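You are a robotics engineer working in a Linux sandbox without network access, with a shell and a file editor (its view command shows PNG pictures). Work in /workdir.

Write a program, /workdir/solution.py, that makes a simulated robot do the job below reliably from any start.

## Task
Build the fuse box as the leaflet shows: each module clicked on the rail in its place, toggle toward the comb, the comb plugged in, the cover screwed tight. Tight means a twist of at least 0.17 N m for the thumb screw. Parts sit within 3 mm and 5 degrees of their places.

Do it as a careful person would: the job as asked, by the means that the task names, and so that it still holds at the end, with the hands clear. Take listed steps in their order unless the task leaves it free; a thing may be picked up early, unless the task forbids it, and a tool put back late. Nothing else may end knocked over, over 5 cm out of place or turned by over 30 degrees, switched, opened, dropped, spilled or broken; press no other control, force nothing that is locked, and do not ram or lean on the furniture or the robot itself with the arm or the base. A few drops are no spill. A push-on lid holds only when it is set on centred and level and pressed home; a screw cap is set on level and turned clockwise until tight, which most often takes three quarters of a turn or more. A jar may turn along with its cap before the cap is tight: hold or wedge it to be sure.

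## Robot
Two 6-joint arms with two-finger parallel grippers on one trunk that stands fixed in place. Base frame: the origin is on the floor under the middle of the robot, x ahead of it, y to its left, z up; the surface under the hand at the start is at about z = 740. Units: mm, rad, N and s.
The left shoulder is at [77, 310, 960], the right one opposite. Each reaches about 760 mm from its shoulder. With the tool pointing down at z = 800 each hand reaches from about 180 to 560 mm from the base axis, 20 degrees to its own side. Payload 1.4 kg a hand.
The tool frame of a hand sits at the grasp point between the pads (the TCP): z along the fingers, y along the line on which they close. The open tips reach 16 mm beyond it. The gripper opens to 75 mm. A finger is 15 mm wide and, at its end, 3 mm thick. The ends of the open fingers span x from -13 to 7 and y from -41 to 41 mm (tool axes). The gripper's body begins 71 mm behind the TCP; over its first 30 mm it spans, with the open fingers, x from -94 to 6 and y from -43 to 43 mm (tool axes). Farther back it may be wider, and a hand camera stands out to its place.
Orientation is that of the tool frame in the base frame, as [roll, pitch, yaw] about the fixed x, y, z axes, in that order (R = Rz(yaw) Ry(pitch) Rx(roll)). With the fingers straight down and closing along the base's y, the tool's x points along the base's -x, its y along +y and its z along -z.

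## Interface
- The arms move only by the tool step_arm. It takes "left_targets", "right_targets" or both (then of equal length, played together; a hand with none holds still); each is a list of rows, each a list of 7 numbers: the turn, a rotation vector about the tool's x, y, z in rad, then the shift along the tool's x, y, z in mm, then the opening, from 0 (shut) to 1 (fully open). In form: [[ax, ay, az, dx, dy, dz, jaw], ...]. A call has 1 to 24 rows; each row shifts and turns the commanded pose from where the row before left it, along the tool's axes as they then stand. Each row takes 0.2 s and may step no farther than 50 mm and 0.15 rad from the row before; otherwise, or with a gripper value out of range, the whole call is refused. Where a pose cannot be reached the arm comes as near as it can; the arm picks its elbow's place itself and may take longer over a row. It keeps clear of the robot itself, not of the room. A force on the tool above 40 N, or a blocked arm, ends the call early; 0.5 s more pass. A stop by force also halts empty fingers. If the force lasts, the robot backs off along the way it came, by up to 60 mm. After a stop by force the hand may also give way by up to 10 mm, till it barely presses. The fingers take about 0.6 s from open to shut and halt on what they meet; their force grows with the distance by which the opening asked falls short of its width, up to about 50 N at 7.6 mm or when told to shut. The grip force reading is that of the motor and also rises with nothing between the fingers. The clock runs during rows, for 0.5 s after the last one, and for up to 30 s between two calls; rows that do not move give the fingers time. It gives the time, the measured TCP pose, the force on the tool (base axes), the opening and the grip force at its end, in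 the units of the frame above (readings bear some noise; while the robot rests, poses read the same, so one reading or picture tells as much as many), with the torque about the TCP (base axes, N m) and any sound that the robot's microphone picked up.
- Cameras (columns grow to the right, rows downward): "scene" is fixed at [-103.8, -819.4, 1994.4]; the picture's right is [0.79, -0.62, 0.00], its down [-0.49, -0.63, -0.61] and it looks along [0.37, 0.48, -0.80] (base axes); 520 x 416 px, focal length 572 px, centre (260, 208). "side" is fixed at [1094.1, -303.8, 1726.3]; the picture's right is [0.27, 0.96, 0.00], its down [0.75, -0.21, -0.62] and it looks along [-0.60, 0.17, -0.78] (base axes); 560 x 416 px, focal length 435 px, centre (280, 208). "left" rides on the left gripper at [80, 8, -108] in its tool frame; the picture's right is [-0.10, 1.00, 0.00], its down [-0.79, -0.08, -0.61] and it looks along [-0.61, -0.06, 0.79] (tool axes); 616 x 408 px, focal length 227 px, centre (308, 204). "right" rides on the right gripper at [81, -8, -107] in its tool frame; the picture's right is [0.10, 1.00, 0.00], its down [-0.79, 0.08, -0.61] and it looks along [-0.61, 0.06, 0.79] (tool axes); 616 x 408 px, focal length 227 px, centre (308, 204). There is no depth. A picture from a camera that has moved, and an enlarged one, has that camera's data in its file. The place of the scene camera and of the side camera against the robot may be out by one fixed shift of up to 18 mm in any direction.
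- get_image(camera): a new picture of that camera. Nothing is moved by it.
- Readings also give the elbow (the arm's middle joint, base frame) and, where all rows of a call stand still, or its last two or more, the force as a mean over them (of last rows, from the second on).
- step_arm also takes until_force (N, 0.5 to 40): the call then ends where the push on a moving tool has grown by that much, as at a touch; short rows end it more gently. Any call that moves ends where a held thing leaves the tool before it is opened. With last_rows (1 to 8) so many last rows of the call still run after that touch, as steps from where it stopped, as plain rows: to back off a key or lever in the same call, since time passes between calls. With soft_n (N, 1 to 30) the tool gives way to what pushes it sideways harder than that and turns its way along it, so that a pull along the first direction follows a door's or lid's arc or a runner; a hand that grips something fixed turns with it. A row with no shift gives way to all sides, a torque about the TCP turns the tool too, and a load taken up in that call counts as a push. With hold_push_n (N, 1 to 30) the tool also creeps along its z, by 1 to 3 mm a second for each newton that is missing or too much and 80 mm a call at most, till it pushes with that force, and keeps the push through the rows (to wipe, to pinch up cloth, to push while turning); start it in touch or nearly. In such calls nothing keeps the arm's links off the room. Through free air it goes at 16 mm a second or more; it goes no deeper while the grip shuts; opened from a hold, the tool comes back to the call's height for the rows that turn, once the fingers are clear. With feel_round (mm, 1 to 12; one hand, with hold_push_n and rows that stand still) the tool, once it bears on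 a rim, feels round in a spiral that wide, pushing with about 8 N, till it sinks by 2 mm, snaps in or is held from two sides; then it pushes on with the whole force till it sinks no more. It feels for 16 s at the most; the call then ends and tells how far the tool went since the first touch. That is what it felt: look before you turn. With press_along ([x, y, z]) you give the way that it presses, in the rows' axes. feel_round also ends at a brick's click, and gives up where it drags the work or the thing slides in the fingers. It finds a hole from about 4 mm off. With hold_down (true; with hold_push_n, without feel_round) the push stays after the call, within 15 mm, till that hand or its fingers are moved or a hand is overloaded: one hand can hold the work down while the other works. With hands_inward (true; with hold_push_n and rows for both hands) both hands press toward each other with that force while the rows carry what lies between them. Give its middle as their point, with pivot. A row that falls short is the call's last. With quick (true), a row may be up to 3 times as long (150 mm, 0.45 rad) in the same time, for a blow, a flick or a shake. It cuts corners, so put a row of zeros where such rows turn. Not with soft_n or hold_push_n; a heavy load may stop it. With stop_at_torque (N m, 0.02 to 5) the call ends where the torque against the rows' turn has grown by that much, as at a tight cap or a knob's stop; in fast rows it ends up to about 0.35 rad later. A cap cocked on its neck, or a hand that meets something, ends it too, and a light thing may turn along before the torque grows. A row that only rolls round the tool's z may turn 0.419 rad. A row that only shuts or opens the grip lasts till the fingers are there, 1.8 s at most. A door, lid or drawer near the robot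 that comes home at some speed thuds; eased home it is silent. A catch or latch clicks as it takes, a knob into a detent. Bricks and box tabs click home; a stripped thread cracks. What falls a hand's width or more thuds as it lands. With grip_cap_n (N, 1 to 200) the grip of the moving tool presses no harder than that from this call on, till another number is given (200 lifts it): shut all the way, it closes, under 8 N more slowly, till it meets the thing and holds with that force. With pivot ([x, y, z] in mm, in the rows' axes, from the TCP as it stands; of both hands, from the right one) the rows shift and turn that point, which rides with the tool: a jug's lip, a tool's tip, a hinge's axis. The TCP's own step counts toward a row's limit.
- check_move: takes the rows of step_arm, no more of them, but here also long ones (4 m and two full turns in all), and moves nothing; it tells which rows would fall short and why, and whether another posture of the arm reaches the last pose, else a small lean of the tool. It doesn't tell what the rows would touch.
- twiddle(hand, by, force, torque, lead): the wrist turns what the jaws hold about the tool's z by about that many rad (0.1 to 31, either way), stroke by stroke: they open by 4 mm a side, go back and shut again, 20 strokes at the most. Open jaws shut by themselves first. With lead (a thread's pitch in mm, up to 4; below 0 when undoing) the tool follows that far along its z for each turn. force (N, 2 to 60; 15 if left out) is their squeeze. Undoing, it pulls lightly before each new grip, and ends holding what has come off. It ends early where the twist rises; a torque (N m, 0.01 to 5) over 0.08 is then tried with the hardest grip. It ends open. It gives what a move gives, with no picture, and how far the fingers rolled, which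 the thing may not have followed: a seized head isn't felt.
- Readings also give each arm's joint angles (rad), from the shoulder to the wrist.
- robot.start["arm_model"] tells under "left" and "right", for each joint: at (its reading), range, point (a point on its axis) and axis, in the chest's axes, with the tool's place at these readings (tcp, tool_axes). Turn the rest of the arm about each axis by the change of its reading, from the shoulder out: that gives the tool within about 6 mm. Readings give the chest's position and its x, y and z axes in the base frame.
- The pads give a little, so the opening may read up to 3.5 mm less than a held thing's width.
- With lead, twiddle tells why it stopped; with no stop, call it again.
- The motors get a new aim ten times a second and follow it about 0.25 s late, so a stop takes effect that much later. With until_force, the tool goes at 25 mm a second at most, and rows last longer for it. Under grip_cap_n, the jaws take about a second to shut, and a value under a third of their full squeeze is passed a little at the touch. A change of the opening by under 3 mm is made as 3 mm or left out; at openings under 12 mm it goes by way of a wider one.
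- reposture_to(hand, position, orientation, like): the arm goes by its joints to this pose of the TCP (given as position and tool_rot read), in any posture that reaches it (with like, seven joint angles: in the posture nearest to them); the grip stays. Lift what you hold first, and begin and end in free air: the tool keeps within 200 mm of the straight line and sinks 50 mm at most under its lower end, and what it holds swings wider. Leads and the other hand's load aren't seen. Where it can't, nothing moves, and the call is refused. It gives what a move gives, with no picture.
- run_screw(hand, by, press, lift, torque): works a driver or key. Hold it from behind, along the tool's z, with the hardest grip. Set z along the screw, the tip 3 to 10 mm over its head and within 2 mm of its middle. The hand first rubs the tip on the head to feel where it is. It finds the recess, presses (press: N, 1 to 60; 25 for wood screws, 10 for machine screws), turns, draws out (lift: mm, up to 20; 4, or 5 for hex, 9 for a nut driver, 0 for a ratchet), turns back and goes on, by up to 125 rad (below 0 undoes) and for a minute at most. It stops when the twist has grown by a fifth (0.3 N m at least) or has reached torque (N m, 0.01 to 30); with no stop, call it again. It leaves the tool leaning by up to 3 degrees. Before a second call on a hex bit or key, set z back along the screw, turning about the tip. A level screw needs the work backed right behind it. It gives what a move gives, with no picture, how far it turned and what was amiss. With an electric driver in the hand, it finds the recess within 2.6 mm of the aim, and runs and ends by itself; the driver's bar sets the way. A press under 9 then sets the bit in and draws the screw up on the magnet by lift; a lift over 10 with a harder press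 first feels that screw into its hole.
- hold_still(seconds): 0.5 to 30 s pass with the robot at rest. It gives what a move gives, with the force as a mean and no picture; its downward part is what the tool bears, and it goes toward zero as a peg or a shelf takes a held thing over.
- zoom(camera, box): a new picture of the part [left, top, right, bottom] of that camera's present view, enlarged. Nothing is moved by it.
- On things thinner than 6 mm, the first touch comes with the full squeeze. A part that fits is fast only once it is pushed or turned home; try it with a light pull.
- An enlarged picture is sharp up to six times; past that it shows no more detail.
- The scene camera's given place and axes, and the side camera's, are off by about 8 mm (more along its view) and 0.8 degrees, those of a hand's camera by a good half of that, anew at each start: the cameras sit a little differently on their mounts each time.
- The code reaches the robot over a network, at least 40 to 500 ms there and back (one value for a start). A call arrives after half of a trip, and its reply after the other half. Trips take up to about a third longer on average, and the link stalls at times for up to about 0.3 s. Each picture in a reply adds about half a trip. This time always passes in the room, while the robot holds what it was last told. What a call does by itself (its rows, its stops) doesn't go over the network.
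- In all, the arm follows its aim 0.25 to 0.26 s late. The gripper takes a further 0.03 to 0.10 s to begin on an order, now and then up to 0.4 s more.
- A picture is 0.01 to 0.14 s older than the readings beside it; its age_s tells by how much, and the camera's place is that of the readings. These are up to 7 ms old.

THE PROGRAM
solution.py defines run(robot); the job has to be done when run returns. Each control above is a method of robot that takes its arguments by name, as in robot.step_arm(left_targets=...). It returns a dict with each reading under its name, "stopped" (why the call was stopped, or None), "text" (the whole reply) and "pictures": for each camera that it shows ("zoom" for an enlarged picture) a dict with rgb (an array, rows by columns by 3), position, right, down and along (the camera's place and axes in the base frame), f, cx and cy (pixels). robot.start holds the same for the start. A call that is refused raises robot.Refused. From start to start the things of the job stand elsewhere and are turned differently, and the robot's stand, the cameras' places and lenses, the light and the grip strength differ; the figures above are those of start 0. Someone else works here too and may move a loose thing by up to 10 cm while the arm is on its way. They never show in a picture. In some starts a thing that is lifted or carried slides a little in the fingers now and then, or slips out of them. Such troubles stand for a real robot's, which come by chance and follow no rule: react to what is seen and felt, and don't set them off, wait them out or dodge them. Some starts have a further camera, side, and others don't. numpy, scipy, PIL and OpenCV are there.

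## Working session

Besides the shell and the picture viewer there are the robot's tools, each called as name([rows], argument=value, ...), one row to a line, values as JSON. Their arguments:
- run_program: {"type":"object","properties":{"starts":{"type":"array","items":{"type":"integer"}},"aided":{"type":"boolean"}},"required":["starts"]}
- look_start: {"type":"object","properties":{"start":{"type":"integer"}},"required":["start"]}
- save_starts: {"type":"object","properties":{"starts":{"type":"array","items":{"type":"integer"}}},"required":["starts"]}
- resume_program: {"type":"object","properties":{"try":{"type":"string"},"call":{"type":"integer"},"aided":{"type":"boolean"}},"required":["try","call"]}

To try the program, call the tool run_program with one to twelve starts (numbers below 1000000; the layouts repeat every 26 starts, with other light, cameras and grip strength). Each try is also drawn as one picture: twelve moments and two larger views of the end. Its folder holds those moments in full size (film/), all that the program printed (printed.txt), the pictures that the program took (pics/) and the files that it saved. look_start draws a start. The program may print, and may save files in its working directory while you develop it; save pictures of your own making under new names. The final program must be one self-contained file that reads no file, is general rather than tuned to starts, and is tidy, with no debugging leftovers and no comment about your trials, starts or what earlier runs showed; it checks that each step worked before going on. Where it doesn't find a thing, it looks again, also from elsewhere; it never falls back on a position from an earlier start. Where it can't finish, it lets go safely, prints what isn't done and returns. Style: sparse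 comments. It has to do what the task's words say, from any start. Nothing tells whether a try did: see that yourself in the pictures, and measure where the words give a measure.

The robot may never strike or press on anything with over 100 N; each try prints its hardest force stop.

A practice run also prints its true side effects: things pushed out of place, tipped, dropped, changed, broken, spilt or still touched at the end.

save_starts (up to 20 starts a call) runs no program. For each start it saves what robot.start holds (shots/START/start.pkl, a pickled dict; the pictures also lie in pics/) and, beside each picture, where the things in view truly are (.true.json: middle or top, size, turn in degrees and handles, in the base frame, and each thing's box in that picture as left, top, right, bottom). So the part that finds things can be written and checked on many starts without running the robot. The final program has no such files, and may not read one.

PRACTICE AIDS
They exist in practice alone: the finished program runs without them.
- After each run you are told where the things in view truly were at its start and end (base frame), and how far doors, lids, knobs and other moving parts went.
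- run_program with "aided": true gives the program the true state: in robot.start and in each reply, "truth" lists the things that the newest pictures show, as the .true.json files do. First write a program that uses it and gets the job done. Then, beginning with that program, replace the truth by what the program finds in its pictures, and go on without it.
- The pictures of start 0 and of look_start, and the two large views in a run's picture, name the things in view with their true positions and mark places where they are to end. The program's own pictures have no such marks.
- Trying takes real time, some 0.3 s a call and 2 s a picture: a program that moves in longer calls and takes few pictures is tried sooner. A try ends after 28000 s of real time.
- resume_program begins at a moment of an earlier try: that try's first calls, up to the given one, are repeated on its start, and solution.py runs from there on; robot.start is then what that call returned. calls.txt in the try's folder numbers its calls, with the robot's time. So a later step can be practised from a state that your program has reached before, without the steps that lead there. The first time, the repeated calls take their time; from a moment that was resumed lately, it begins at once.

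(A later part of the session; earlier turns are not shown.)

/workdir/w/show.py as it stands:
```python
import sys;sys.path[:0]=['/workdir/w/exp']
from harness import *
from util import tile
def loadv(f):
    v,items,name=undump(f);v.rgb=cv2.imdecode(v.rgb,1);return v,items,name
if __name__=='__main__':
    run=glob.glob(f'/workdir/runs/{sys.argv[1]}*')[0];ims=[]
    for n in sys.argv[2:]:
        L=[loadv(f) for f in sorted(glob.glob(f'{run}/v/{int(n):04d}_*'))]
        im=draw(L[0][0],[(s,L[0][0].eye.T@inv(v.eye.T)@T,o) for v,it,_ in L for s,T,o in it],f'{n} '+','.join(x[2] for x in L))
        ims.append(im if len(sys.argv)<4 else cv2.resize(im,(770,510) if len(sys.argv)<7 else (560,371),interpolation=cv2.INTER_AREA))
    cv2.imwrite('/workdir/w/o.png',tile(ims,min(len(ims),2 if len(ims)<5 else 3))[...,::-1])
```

```bash
cd /workdir; cat w/src/f_scene.py
```

```text
from e_arm import *

# ---------------------------------------------------------------- what is where

ANY_WAY = ([rot(X * a * DEG) @ rot(Y * b * DEG) for a in range(-90, 91, 30) for b in np.linspace(0, 360, 1 + int(11.9 * math.cos(a * DEG)), False)],
           [rot(X * a * DEG) for a in (25, 50, 70, 115, 150)])
CLEAR, FAINT = 0.3, 0.18  # how well a part has to show from close by, as a rule and in bad light
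LENGTHWISE = (0, -9, 9, -18, 18, -27, 27, -36, 36)  # the cover's long edges fit anywhere along its length


class Thing:
    """mark: a paint that gives it away, where that lies, and its least and greatest area;
    rests: the ways it can lie, as turns about x and y, likeliest first; spins: its symmetry about z;
    twin: the axis of a half turn after which it looks much the same; goal: its place in the box."""

    def __init__(self, name, shape, mark=None, rests=((0, 0),), spins=1, twin=None, goal=None, weight=0.0):
        self.name, self.shape, self.mark, self.goal, self.weight = name, shape, mark, goal, weight
        self.rests = [rot(X * a * DEG) @ rot(Y * b * DEG) for a, b in rests]
        self.spins = [turn(Z * 2 * math.pi * k / spins) for k in range(spins)]
        self.twin = None if twin is None else turn(twin * math.pi, shape.middle)
        self.T, self.last, self.fast, self.seated = None, None, False, False
        self.shunned, self.missed, self.blind, self.hunches, self.clarity = [], [], [], [], CLEAR

    def lose(self, T):
        self.T, self.last = None, apply(T, self.shape.middle)

    def refuted(self, T):
        """What counts against a pose because the fingers have found nothing there."""
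        middle = apply(T, self.shape.middle)
        alike = [np.linalg.norm(apply(U, self.shape.middle) - middle) < 15 and min(gap(U @ S, T)[1] for S in self.spins) < 25 * DEG
                 for U in self.missed]
        return 0.1 * min(2, sum(alike))

    def turns(self, rest):
        """Distinct orientations in one way of lying, a few millimetres apart."""
        full = 2 * math.pi / (len(self.spins) if abs(rest[2, 2]) > 0.99 else 1)
        steps = math.ceil(full / max(7 * DEG, min(30 * DEG, 9 / self.shape.radius)))
        return [rot(Z * full * k / steps) @ rest for k in range(steps)]

    @property
    def middle(self):
        return apply(self.T, self.shape.middle)

    def resting(self, R, xy, level=TABLE):
        middle = R @ self.shape.middle
        return pose((xy[0] - middle[0], xy[1] - middle[1], level - (self.shape.corners @ R[2]).min()), R)

    def reversal(self, view, T, others=()):
        """How much darker a view is where the part's black pieces would be if it were turned round."""
        if self.twin is None:
            return 0.0
        uv = view.project(apply(T, self.shape.corners))
        grid = np.stack(np.meshgrid(*np.linspace(uv.min(axis=0), uv.max(axis=0), 48).T), axis=-1).reshape(-1, 2)
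        grid = grid[view.inside(grid)]
        if not len(grid):
            return 0.0
        rays, black = view.rays(grid), []
        for U in (T, T @ self.twin):
            back = inv(U) @ view.eye.T
            depth, paint, _ = self.shape.cast(back[:3, 3], rays @ back[:3, :3].T, faces=True)
            black.append((paint == PAINT["black"]) & ~view.hidden(rays / np.maximum(depth, 1e-4)[:, None], others))
        light = view.sample(grid[:, None])[:, 0].max(axis=1) + 15
        own, turned = light[black[0] & ~black[1]], light[black[1] & ~black[0]]
        if min(len(own), len(turned)) < 4:
            return 0.0
        return math.log(np.median(own) / np.median(turned)) * min(1.0, min(len(own), len(turned)) / 25)

    def is_reversed(self, view, T, others=()):
        return self.reversal(view, T, others) > 0.3

    def flattened(self, T):
        """The pose turned to lie flat, if it nearly does."""
        up = max((R[2] @ S[:3, :3] for R in self.rests for S in self.spins), key=lambda v: v @ T[2, :3])
        if angle_between(up, T[2, :3]) > 11 * DEG:
            return None
        return turn(rotvec(swing(T[:3, :3] @ up, Z)), apply(T, self.shape.middle)) @ T


class Calibration:
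    """Kalman filter over the joint offsets and camera tilts of both arms, with the box as the landmark."""

    SPREAD = np.array([15, 30, 30, 40, 30, 40, 6, 6, 6]) / 1000
    JITTER = np.array([1.5, 1.5, 2.0, 2.0, 2.0, 2.0]) / 1000

    def __init__(self, arms, box):
        self.arms, self.box = arms, box
        self.P = np.diag(np.concatenate([self.SPREAD, self.SPREAD, [0, 0, 0]]) ** 2)
        self.forget_box()

    def forget(self, first, spread):
        part = slice(first, first + len(spread))
        self.P[part], self.P[:, part] = 0, 0
        self.P[part, part] = np.diag(spread) ** 2

    def forget_box(self):
        self.forget(18, [80, 80, 0.5])

    def slopes(self, view, point):
        """How a point that is fixed to the camera moves with each unknown of its arm."""
        places, axes, T = view.arm.kin.chain(view.joints + view.arm.offset)
        places, axes = np.vstack([places] + [T[:3, 3]] * 3), np.vstack([axes, T[:3, :3].T])
        return np.vstack([np.cross(axes, point - places).T, axes.T])

    def doubt(self, view, point):
        own = 9 * self.arms.index(view.arm)
        J = self.slopes(view, point)[:3]
        return math.sqrt(np.trace(J @ self.P[own:own + 9, own:own + 9] @ J.T))

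    def correct(self, view, seen, clear):
        """Takes in where a view shows the box. A surprise means that the box has moved or, failing that,
        that the view is misread or, if it is clear, that the arm's offsets are wrong."""
        arm, box, own = view.arm, self.box, 9 * self.arms.index(view.arm)
        relative, about = inv(view.eye.T) @ seen.T, shift(*seen.about)
        self.P[own:own + 6, own:own + 6] += np.eye(6) * 0.0005 ** 2
        offset, mount, place, d = arm.offset, arm.mount, box.T, np.zeros(21)
        for k in range(3):
            T = view.eye.T @ relative @ about
            J, H = self.slopes(view, T[:3, 3]), np.zeros((6, 21))
            H[:, own:own + 9], H[[0, 1, 5], [18, 19, 20]] = -J, 1
            noise = seen.covariance + (J[:, :6] * self.JITTER ** 2) @ J[:, :6].T + np.diag([0.4] * 3 + [0.003] * 3) ** 2
            error = pose_error(T, box.T @ about) + H @ d
            S = np.linalg.inv(H @ self.P @ H.T + noise)
            if k == 0 and error @ S @ error / 6 > 12:
                print("surprise", math.sqrt(error @ S @ error / 6))
                kept = self.P.copy()
                self.forget_box()
                if error @ np.linalg.solve(H @ self.P @ H.T + noise, error) / 6 > 10:
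                    self.P = kept
                    if not clear:
                        return
                    self.forget(own, 2 * self.SPREAD)
                S = np.linalg.inv(H @ self.P @ H.T + noise)
            gain = self.P @ H.T @ S
            d = gain @ error
            arm.offset, arm.mount = offset + d[own:own + 6], turn(d[own + 6:own + 9]) @ mount
            box.T = shift(d[18], d[19]) @ turn(Z * d[20], apply(place, seen.about)) @ place
            arm.aim_view(view)
        other, d = self.arms[1 - own // 9], d[9 - own:18 - own]
        other.offset, other.mount = other.offset + d[:6], turn(d[6:]) @ other.mount
        self.P = self.P - gain @ H @ self.P
        self.P = (self.P + self.P.T) / 2


def levelled(T):
    return pose((*T[:2, 3], TABLE), rot(Z * heading(T[:3, 0])))


def edge_on(view, shape, T):
    """Whether a camera is too low over the cover to tell where it is."""
    return shape is COVER and apply(inv(T), view.eye.T[:3, 3])[2] < COVER_TOP + 30


def pins_off(view, T, others):
    """The comb looks much the same a few pins along. Returns the shift that accounts for the most of its edges."""
    def evidence(x):
        outline = Outline(view, COMB, T @ shift(x=x), others, most=600)
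        return outline.count and (outline.scores(view, T[:3, 3]) - 0.15) @ outline.mm

    found = {x: evidence(x) for x in PITCH * np.arange(-3, 4)}
    best = max(found, key=found.get)
    return best if found[best] > 1.05 * found[0] + 5 else 0


def shifted_guesses(view, shape, T, mm, turns, others):
    """Poses near T, best first, that a coarse search over shifts and turns suggests."""
    middle = apply(T, shape.middle)
    finder = Finder(view, shape, middle, mm)
    found = [finder.slide(turn(Z * deg * DEG, middle) @ T, others) for deg in turns]
    return [T for _, T in sorted(found, key=lambda f: -f[0])]


class Scene:
    def __init__(self, robot):
        self.arms = [Arm(robot, "left"), Arm(robot, "right")]
        self.box = Thing("box", BOX)
        self.boards = [Thing("breaker board", BREAKER_BOARD), Thing("cover board", COVER_BOARD)]
        self.bars = [Thing(c + " bar", BARS[c], (c, (0, 0, 18), 250, 3200), ((0, 0), (90, 0), (180, 0), (0, 90)), 2, X,
                           shift(e * SOCKET_X, SOCKET_Y, FLOOR)) for c, e in (("blue", -1), ("green", 1))]
        sides, ends = ((0, 90), (0, -90)), ((90, 0), (-90, 0))
        self.module = Thing("earth leakage module", MODULE, ("white", (0, 0, 32), 1200, 11000), sides + ((0, 0),) + ends,
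                            twin=Z, goal=shift(-3 * PITCH, RAIL_Y, SEAT), weight=1.5)
        self.breakers = [Thing(c + " breaker", BREAKERS[c], (c, (0, 0, 66), 100, 2200), ((0, 0),) + sides + ends,
                               twin=Z, goal=shift((k - 1.5) * PITCH, RAIL_Y, SEAT), weight=0.8) for k, c in enumerate(RATINGS)]
        self.comb = Thing("comb", COMB, ("black", (0, -10, 17), 350, 3800), ((90, 0), (0, 0), (-133, 0), (35, 0)),
                          goal=shift(PITCH / 2, RAIL_Y + PIN_Y, SEAT + SHOULDER - PIN_HOLE))
        self.cover = Thing("cover", COVER, ("yellow", (-85, 56, COVER_TOP), 70, 600),
                           goal=shift(0, 0, LID - COVER_TOP), weight=2.0)
        self.screws = [Thing("thumb screw", SCREW, ("black", (0, 0, 24), 170, 1000), ((0, 0), (180, 0), (90, 0)), 12,
                             goal=shift(e * POST_X, 0, LID - SHAFT)) for e in (-1, 1)]
        self.parts = self.bars + [self.module] + self.breakers + [self.comb, self.cover] + self.screws
        self.things = [self.box] + self.boards + self.parts
        self.calibration = Calibration(self.arms, self.box)
        self.assembly = BOX

    def place_of(self, thing):
        for arm in self.arms:
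            if arm.part is thing:
                return arm.T @ arm.grasp
        return self.box.T @ thing.goal if thing.seated else thing.T

    def solids(self, without=(), swell=0.0):
        known = [t for t in self.things if t not in without and self.place_of(t) is not None]
        return [(t.shape, self.place_of(t), swell) for t in known] + [(TRUNK, np.eye(4), swell)]

    def seat(self, thing, seated=True):
        """Counts a part as belonging to the box, by which the box is then seen too."""
        thing.seated = seated
        solids = BOX.solids + [s.moved(t.goal) for t in self.parts if t.seated for s in t.shape.solids]
        if self.cover.seated:
            solids = [s for s in solids if (np.abs(s.corners).max(axis=0) > (129, 84, LID - 1)).any()]
        self.assembly = Shape(solids)

    def loose(self, swell, without=()):
        return self.solids([self.box, *without] + [t for t in self.parts if t.seated], swell)

    def fit_box(self, view, T, mm, others):
        for reach in (mm, 4):
            guess = Guess(T, 20, 5, BOX.middle)
            fit([(view, self.assembly, guess, others)], reach)
            T = guess.T
        score, count = agreement(view, self.assembly, T, others)
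        return score * (count > 60), guess

    def see_box(self, view, mm=6.0, least=0.35):
        """Fits the box in a view and updates the calibration. Returns the box's pose as that view shows it."""
        box, others = self.box, self.loose(2.0)
        best, seen = 0.0, None
        for mm in (max(mm, min(60, 2.5 * self.calibration.doubt(view, box.middle))), 45):
            tries = shifted_guesses(view, self.assembly, box.T, mm, (0, -4, 4), others)[:2] + [box.T] if mm > 9 else [box.T]
            best, seen = max([(best, seen)] + [self.fit_box(view, T, min(mm, 12), others) for T in tries], key=lambda f: f[0])
            if best > 0.47:
                break
        if best < least:
            print("box not seen", best)
            return None
        relative = inv(view.eye.T) @ seen.T
        print("box", view.arm.name, round(best, 2), "off", pose_error(seen.T, box.T) * [1, 1, 1, 1000, 1000, 1000])
        self.calibration.correct(view, seen, best > 0.5)
        return view.eye.T @ relative

    def ground(self, points, margin=2.0):
        """The height of the table, a board or the box under each point."""
        floor = np.full(len(points), TABLE)
        inner = (COVER.high[:2], LID) if self.cover.seated else (COVER.high[:2] - 4, FLOOR)
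        for thing, half, height in [(t, t.shape.high[:2], BOARD) for t in self.boards] + [(self.box, BOX.high[:2], BASE), (self.box, *inner)]:
            if thing.T is not None:
                floor[np.all(np.abs(apply(inv(thing.T), points)[:, :2]) < half - margin, axis=1)] = TABLE + height
        return floor

    def put_on_ground(self, thing):
        points = apply(thing.T, thing.shape.skin)
        sunk = (self.ground(points) - points[:, 2]).max()
        if abs(sunk) < 6:
            thing.T = shift(z=sunk) @ thing.T

    def sinking(self, thing, T):
        """What counts against the pose of a screw that reaches into the ground: from above, both its ends look alike."""
        if thing.shape is not SCREW:
            return 0.0
        if self.cover.seated and any(gap(self.box.T @ screw.goal @ shift(z=5.5), T)[0] < 5 for screw in self.screws):
            return 0.0
        points = apply(T, SCREW.corners)
        return 0.04 * max(0.0, (self.ground(points, 8) - points[:, 2]).max() - 5)

    def dropped(self, thing, T, eye):
        """The pose moved along the line of sight until it rests on the table or a board."""
        ray, moved = apply(T, thing.shape.middle) - eye, T
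        for _ in range(2):
            points = apply(moved, thing.shape.skin)
            floor = self.ground(points, 6) if thing in self.parts else TABLE
            moved = shift(*ray * (floor - points[:, 2]).max() / min(ray[2], -20)) @ moved
        return moved if abs(moved[2, 3] - T[2, 3]) < 18 else T

    def fit_resting(self, view, thing, T, mm, others):
        """Fits a thing that may lean, and takes it to lie flat unless that fits worse."""
        shape, eye, score = thing.shape, view.eye.T[:3, 3], 0.0
        if thing in self.parts:
            free = Guess(self.dropped(thing, T, eye), (15, 15, 4), (5, 5, 12), shape.middle)
            fit([(view, shape, free, others)], mm)
            score, T, mm = agreement(view, shape, free.T, others)[0] - self.sinking(thing, free.T), free.T, 3
        flat = thing.flattened(T)
        if flat is not None:
            bound = Guess(self.dropped(thing, flat, eye), (15, 15, 2.5), (0.6, 0.6, 12), shape.middle)
            fit([(view, shape, bound, others)], mm)
< truncated lines 285-352 >
...             guess.weight[:3, :3] += np.outer(T[:3, 2], T[:3, 2]) / 0.01 ** 2
                    guess.weight[3:, 3:] += T[:3, :2] @ T[:3, :2].T / (0.01 * DEG) ** 2
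                fit([(own, shape, guess, others)], reach)
                T = guess.T
            found.append((agreement(own, shape, T, others)[0] - penalty, T))

        for mm, slid in ((3, 0), (8, 0), (6, 7), (6, 13))[:2 if by_handle else 4]:
            if mm == 3 or max(f[0] for f in found) < (0.3 if shape is SCREW else 0.45 if slid else 1.0):
                attempt(shift(*-slid * arm.T[2, :3]) @ arm.grasp, mm, (mm + 2 * slid) / 500)
        score, T = max(found, key=lambda f: f[0])
        for x in LENGTHWISE[1:] if shape is COVER and score < 0.62 else ():
            attempt(T @ shift(x=x), 5, 0.04)
        score, T = max(found, key=lambda f: f[0])
        if shape is COMB and (x := pins_off(own, T, others)):
            attempt(T @ shift(x=x), 8, 0)
            score, T = found[-1]
        print("held", arm.part.name, before, score, pose_error(T, arm.grasp) * [1, 1, 1, 57, 57, 57])
        if score > 0.28:
            arm.grasp = T

    @staticmethod
    def see_offered(view, back, T, mm):
        """Fits a part that one hand holds out to the other, together with each hand's fingers in the other's view.
        Returns the score and the part's pose."""
        taker, giver, shape = view.arm, back.arm, back.arm.part.shape
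        M, hand, tips = inv(giver.mount) @ giver.grasp, inv(giver.mount), fingers(taker.width)
        holder = Shape([s.moved(hand) for s in fingers(giver.width).solids])
        offer = Shape([s.moved(M) for s in shape.solids] + holder.solids)

        def sights(eye, part=None):
            back.eye, own, other = eye, [(PALM, eye.T @ hand, 2.0)], [(PALM, taker.T, 2.0)]
            held = [(shape, part.T if part else eye.T @ M, 1.0)]
            if part is None:
                return [(view, offer, eye, own), (back, tips, Guess(taker.T), held + other)]
            return [(view, shape, part, own + [(holder, eye.T, 1.0)]), (back, tips, Guess(taker.T), held + other),
                    (view, holder, eye, held + own), (back, shape, part, other + [(tips, taker.T, 1.0)])]

        def attempt(reaches, *guesses):
            for reach in reaches:
                fit(sights(*guesses), reach)
            scores = [agreement(v, s, guess.T, others)[0] for v, s, guess, others in sights(*guesses)]
            return scores[0] + 0.5 * sum(scores[1:]), scores, [guess.T for guess in guesses]

        expected, about = T @ inv(M), apply(M, shape.middle)
        starts = [expected] + (shifted_guesses(view, offer, expected, mm, (0,), []) if mm > 6 else [])
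        rigid = max((attempt((min(mm, 8), 3), Guess(expected, 5, 2, about, start)) for start in starts), key=lambda f: f[0])[2][0]
        found = [attempt((6, 2), Guess(rigid, 5, 2, about), Guess(rigid @ M, 6, 4, shape.middle, rigid @ shift(*depth * unit(about)) @ M))
                 for depth in (0, -7, 7, -14)]
        _, scores, (back.eye.T, seen) = max(found, key=lambda f: f[0])
        giver.grasp = giver.mount @ inv(back.eye.T) @ seen
        snap(view, [(shape, seen, []), (holder, back.eye.T, [])], "offered")
        snap(back, [(tips, taker.T, []), (shape, seen, [])], "offered")
        print("offered", *scores, pose_error(seen, T) * [1, 1, 1, 57, 57, 57], pose_error(seen, back.eye.T @ M) * [1, 1, 1, 57, 57, 57])
        return max(scores[0], min(scores[1:])), seen

    def search(self, view, thing, uv, mm, others, rests, level=TABLE + 6):
        """For each way of lying, the best pose of a thing whose mark shows near a pixel, with its score."""
        shape, point, tries = thing.shape, thing.mark[1], []
        finder = Finder(view, shape, view.on_level(uv, level + point[2]), mm)
        for rank, rest in enumerate(rests):
            for R in thing.turns(rest):
                T = thing.resting(R, (0, 0), level)
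                mark = apply(T, point)
                score, T = finder.slide(shift(*view.on_level(uv, mark[2]) - mark) @ T, others)
                tries.append((score, rank, T))
        tries.sort(key=lambda t: -t[0])
        found = []
        for rank in [r for r in range(len(rests)) if r < len(thing.rests) or r in list(dict.fromkeys(t[1] for t in tries))[:8]]:
            own = [T for score, r, T in tries if r == rank and score > max(0.04, (0.75 if rank else 0.55) * tries[0][0])]
            fits = [self.fit_resting(view, thing, T, np.clip(shape.radius / 8, 3, 14), others) for T in own[:2 if rank else 4]]
            for _, T in sorted(fits, key=lambda f: -f[0])[:1 if rank else 2]:
                score, T = self.fit_resting(view, thing, T, 3, others)
                if 0.2 < score < 0.45:
                    score, T = self.fit_leaning(view, thing, T, others)
                found.append((score - thing.refuted(T) / 2, 0.04 * min(rank, 2) + thing.refuted(T), T))
        return found

    def sightings(self, views, thing, others):
        """Patches that may be a thing's mark and that no known thing accounts for, the best seen first."""
        paint, point, least, most = thing.mark
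        known = [(s, T, 3.0) for s, T, _ in others if s not in (BREAKER_BOARD, COVER_BOARD)]
        out = []
        for view in views:
            for uv, area in view.blobs(paint):
                p = view.on_level(uv, TABLE + 6 + point[2])
                scale, ray = view.scale(p), unit(p - view.eye.T[:3, 3])
                if not (120 < p[0] < 800 and abs(p[1]) < 740 and least < area / scale ** 2 < most):
                    continue
                if view.inside(uv) and not view.hidden(1.5 * apply(inv(view.eye.T), [p]), known)[0]:
                    rim = view.project(p + min(thing.shape.radius, 110) * np.array([X, -X, Y, -Y, 0.5 * Z, 0 * Z]))
                    shown = view.inside(rim) & ~view.hidden(view.rays(rim) * 400, [])
                    out.append((min(scale, 2.4) * ray[2] ** 2 * shown.mean() ** 2, view, uv, p))
        return sorted(out, key=lambda s: -s[0])

    @staticmethod
    def shown_at(view, thing, others, T=None):
        """The pose of a thing as one view shows it."""
        guess = Guess(thing.T if T is None else T, (5, 5, 3), 0.8, thing.shape.middle)
        fit([(view, thing.shape, guess, others)], 7)
        return guess.T

    def support(self, views, thing, T, others):
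        """How well all views together bear out a pose."""
        total, weight = 0.0, 0.35
        for view in views:
            outline = Outline(view, thing.shape, T, others)
            if outline.count > 15:
                score, count = agreement(view, thing.shape, self.shown_at(view, thing, others, T), others)
                share = min(1.0, count / 120) * min(1.0, view.scale(T[:3, 3]) / 1.7) * outline.shown
                share *= view.inside(view.project(apply(T, thing.shape.skin))).mean()
                total, weight = total + share * score, weight + share
        return total / weight - self.sinking(thing, T)

    def weigh(self, views, thing, found, others):
        """The pose among those found in one view that all views bear out best, with its score."""
        top = max((score for score, _, _ in found), default=0)
        return max([(self.support(views, thing, T, others) - penalty, T) for score, penalty, T in found
                    if score > max(0.23, top - 0.1) and clearance([(thing.shape, shift(z=4) @ T)], others) > -5],
                   key=lambda f: f[0], default=(0.0, None))

    def accept(self, views, thing, score, T, others):
        if score > 0.2:
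            thing.T = T
            if thing.twin is not None and sum(thing.reversal(view, self.shown_at(view, thing, others), others) for view in views) > 0.1:
                thing.T = thing.T @ thing.twin
        elif score > 0.11:
            thing.hunches.append((score, T))
        print("detect", thing.name, round(score, 2), T is not None and (apply(T, thing.shape.middle), T[2, :3]))
        return score

    def detect(self, views, thing, rests=None):
        """Finds a part in any of the views. Returns how well they show it."""
        others, best, tried = self.solids([thing], 1.0), (0.0, None), []
        for _, view, uv, p in self.sightings(views, thing, others)[:16]:
            near = [v for v, q in tried if np.linalg.norm(p - q) < 32]
            if view in near or len(near) > 2:
                continue
            tried.append((view, p))
            found = self.search(view, thing, uv, 16, others, rests or thing.rests)
            best = max(best, self.weigh(views, thing, found, others), key=lambda f: f[0])
            if best[0] > 0.42:
                break
        return self.accept(views, thing, *best, others)

    def rummage(self, views, thing):
        """Finds a part that has fallen and may lie any way round, also in the box or on other things."""
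        others = self.solids([thing], 1.0)
        best = (0.0, None) if thing.T is None else (self.support(views, thing, thing.T, others) + 0.02 - thing.refuted(thing.T), thing.T)
        around = thing.last + np.array(list(itertools.product((-45, 0, 45), (-45, 0, 45), [0])))
        tops = [apply(T, s.corners)[:, 2].max() for s, T, _ in others if s is not TRUNK and s.distance(apply(inv(T), around * [1, 1, 0] + [0, 0, TABLE + 60]), 30).min() < 25]
        levels = [self.ground(around).max() + 5] + [top - 12 for top in [max(tops, default=0)] if top > self.ground(around).max() + 35]
        tries = [(view, uv, 20, TABLE + 10) for _, view, uv, _ in self.sightings(views, thing, others)[:3]]
        tries += [(view, view.project([*thing.last[:2], level + 15]), 85, level) for view in views[:3] for level in levels]
        for view, uv, mm, level in tries:
            if best[0] < 0.42 and view.inside(uv):
                found = self.search(view, thing, uv, mm, others, thing.rests + ANY_WAY[thing.shape is SCREW], level)
                best = max(best, self.weigh(views, thing, found, others), key=lambda f: f[0])
        return self.accept(views, thing, *best, others)

    def recheck(self, view, near):
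        """Forgets the loose parts near a place that a view should show and does not."""
        for thing in self.parts:
            if thing.T is not None and self.place_of(thing) is thing.T and not thing.fast:
                others = self.solids([thing], 1.0)
                outline = Outline(view, thing.shape, thing.T, others)
                if np.linalg.norm((thing.middle - near)[:2]) < 190 and outline.count > 50 and outline.shown > 0.5:
                    score = agreement(view, thing.shape, self.shown_at(view, thing, others), others)[0]
                    if score < thing.clarity and not self.track(view, thing, 12):
                        thing.lose(thing.T)

    def sweep(self, views, thing, near, facing, others):
        """The likeliest poses, view by view, of a large thing that stands on the table near a place."""
        near = np.array([*near[:2], TABLE + BOARD])
        for view in views:
            if view.inside(view.project(near), -100):
                finder = Finder(view, thing.shape, near, 50)
                tries = [finder.slide(thing.resting(rot(Z * (facing + deg * DEG)), near[:2] + (x, y)), others)
                         for x, y, deg in itertools.product((-80, 0, 80), (-80, 0, 80), range(-20, 21, 5))]
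                for _, T in sorted(tries, key=lambda f: -f[0])[:4]:
                    yield view, T

    def detect_box(self, views):
        best = 0.35
        for near in itertools.product((620, 400), (0, -200, 200)):
            for view, T in self.sweep(views, self.box, near, -math.pi / 2, []):
                score, guess = self.fit_box(view, T, 14, [])
                if score > best:
                    best, self.box.T = score, levelled(guess.T)
            if self.box.T is not None:
                break
        print("detect box", round(best, 2))

    def detect_board(self, views, board, near):
        others = self.solids([board], 1.0)
        found = [self.fit_resting(view, board, self.fit_resting(view, board, T, 14, others)[1], 5, others)
                 for view, T in self.sweep(views, board, near, heading(self.box.T[:3, 0]), others)]
        found = [(self.support(views, board, T, others), T) for _, T in sorted(found, key=lambda f: -f[0])[:6]]
        score, T = max(found, key=lambda f: f[0], default=(0, None))
        if score > 0.15:
            board.T = levelled(T)
        print("detect", board.name, round(score, 2))

    def refine(self, views, thing):
        """Fits a known part anew in the view that shows it best."""
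        others = self.solids([thing], 1.0)
        self.track(max(views, key=lambda v: Outline(v, thing.shape, thing.T, others, most=2000).count), thing)

    def balance(self, views):
        """Takes the colour cast out of each camera, by the white floor of the box."""
        floor = apply(self.box.T, list(itertools.product(range(-95, 96, 5), (-60, -50, -40, 15, 22), [FLOOR])))
        for arm in self.arms:
            own, colours = [v for v in views if v.arm is arm], [np.zeros((0, 3))]
            for view in own:
                uv = view.project(floor)
                uv = uv[view.inside(uv) & ~view.hidden(apply(inv(view.eye.T), floor), [])].astype(int)
                colours.append(view.rgb[uv[:, 1], uv[:, 0]])
            colours = np.vstack(colours)
            colours = colours[colours.max(axis=1) < 240]
            if len(colours) > 40:
                white = np.median(colours, axis=0)
                arm.gains = np.array([0.96, 1.005, 1.035]) * white.mean() / white
            for view in own:
                view.balance(arm.gains)

    def calibrate(self, views):
        """Takes in the clearest sights of the box first, since a poor one may be a false fit."""
        waiting = list(views)
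        for least in (0.47, 0.37):
            for view in list(waiting):
                view.arm.aim_view(view)
                if not view.inside(view.project(self.box.middle), -50) or self.see_box(view, 15, least) is not None:
                    waiting.remove(view)
        for view in views:
            view.arm.aim_view(view)

    def detect_all(self, views):
        """Looks for everything that is not yet known."""
        tall = [t for t in [self.cover] + self.breakers if t.T is None]
        for thing in tall:
            self.detect(views, thing, thing.rests[:1])
        for board, on_it in zip(self.boards, (self.breakers, [self.cover])):
            middles = [t.middle for t in on_it if t.T is not None]
            if board.T is None and middles:
                self.detect_board(views, board, np.mean(middles, axis=0) + 50 * (Y if len(on_it) == 1 else X))
        for thing in tall:
            if thing.T is not None:
                self.refine(views, thing)
        for thing in self.parts:
            if thing.T is None:
                self.detect(views, thing, thing.rests[:2] if thing in self.bars else None)
```

```bash
cd /workdir; sed -n 283,356p w/src/f_scene.py; python3 w/show.py 052_start41 1138 1154 1172 1247
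```

```text
            bound = Guess(self.dropped(thing, flat, eye), (15, 15, 2.5), (0.6, 0.6, 12), shape.middle)
            fit([(view, shape, bound, others)], mm)
            flat_score = agreement(view, shape, bound.T, others)[0] - self.sinking(thing, bound.T)
            if flat_score > score - 0.04:
                return flat_score, bound.T
        return score, T

    def fit_leaning(self, view, thing, T, others):
        """Fits a part closely; where it shows poorly, also tries whether it leans on an edge."""
        found = [self.fit_resting(view, thing, T, 3, others)]
        if found[0][0] < 0.55 and thing in self.parts and np.ptp(self.ground(apply(T, thing.shape.corners))) > 0:
            for axis in T[:3, :3].T[np.abs(T[2, :3]) < 0.7]:
                for deg in (-13, 13):
                    score, leaning = self.fit_resting(view, thing, turn(axis * deg * DEG, apply(T, thing.shape.middle)) @ T, 5, others)
                    found.append((score - 0.04, leaning))
        return max(found, key=lambda f: f[0])

    def track(self, view, thing, mm=6.0):
        """Corrects the pose of a resting thing. Returns whether the view shows it there."""
        others = self.solids([thing], 1.0)
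        if edge_on(view, thing.shape, thing.T):
            return True
        tries = [thing.T] + (shifted_guesses(view, thing.shape, thing.T, mm, (0, -10, 10), others)[:2] if mm > 6 else [])
        score, T = max((self.fit_resting(view, thing, T, min(mm, 5), others) for T in tries), key=lambda f: f[0])
        if thing is self.cover:
            score, T = max((self.fit_resting(view, thing, T @ shift(x=x), 5, others) for x in LENGTHWISE), key=lambda f: f[0])
        score, T = self.fit_leaning(view, thing, T, others)
        if thing is self.comb and (x := pins_off(view, T, others)):
            score, T = self.fit_resting(view, thing, T @ shift(x=x), 3, others)
        if thing.is_reversed(view, T, others):
            score, T = self.fit_resting(view, thing, T @ thing.twin, 3, others)
        print("track", thing.name, round(score, 2), pose_error(T, thing.T)[:3], "z", round(apply(T, thing.shape.corners)[:, 2].min(), 1))
        if score > thing.clarity:
            thing.T = T
        return score > thing.clarity

    def track_around(self, view, thing):
        """Corrects the poses of whatever lies close to a thing."""
        for near in self.boards + self.parts:
            if near is not thing and near.T is not None and self.place_of(near) is near.T:
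                if clearance([(near.shape, near.T)], [(thing.shape, thing.T)], 35) < 35:
                    others, shape = self.solids([near], 1.0), near.shape
                    guess = Guess(near.T, (8, 8, 4), (0.4, 0.4, 2), np.clip(apply(inv(near.T), thing.middle), shape.low, shape.high))
                    fit([(view, shape, guess, others)], 11)
                    score, count = agreement(view, shape, guess.T, others)
                    print("around", near.name, score, count, agreement(view, shape, near.T, others)[0], guess.offset()[:3])
                    snap(view, [(shape, guess.T, others)], "around " + near.name)
                    if count > 40 and score > max(0.28, agreement(view, shape, near.T, others)[0] + 0.05):
                        near.T = levelled(guess.T) if near in self.boards else guess.T
                        if near in self.parts:
                            self.put_on_ground(near)

    def see_held(self, view):
        """Corrects the pose of the part in the fingers."""
        arm = view.arm
        shape, own, others = arm.part.shape, copy.copy(view), [(self.assembly, inv(arm.T) @ self.box.T, 0.0)]
        own.eye = Guess(arm.mount)
        if edge_on(own, shape, arm.grasp):
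            return
        before = agreement(own, shape, arm.grasp, others)[0]
        found, by_handle = [(before + 0.035, arm.grasp)], shape is COMB and abs(arm.grasp[1, 1]) > 0.9

        def attempt(T, mm, penalty):
            for reach in (mm, 2):
                guess = Guess(T, (mm, 0.7, mm), (1.5, 1.5 * mm, 1.5), apply(inv(T), (0, 0, 6)))
                if shape is SCREW:  # too little of it shows to tell its distance
                    ray = unit(guess.centre() - arm.mount[:3, 3])
                    guess.weight[:3, :3] += np.outer(ray, ray) / 0.25 ** 2
                if by_handle:  # seen from above, its height and lean do not show
                    guess.weight[:3, :3] += np.outer(T[:3, 2], T[:3, 2]) / 0.01 ** 2
                    guess.weight[3:, 3:] += T[:3, :2] @ T[:3, :2].T / (0.01 * DEG) ** 2
                fit([(own, shape, guess, others)], reach)
                T = guess.T
            found.append((agreement(own, shape, T, others)[0] - penalty, T))
```

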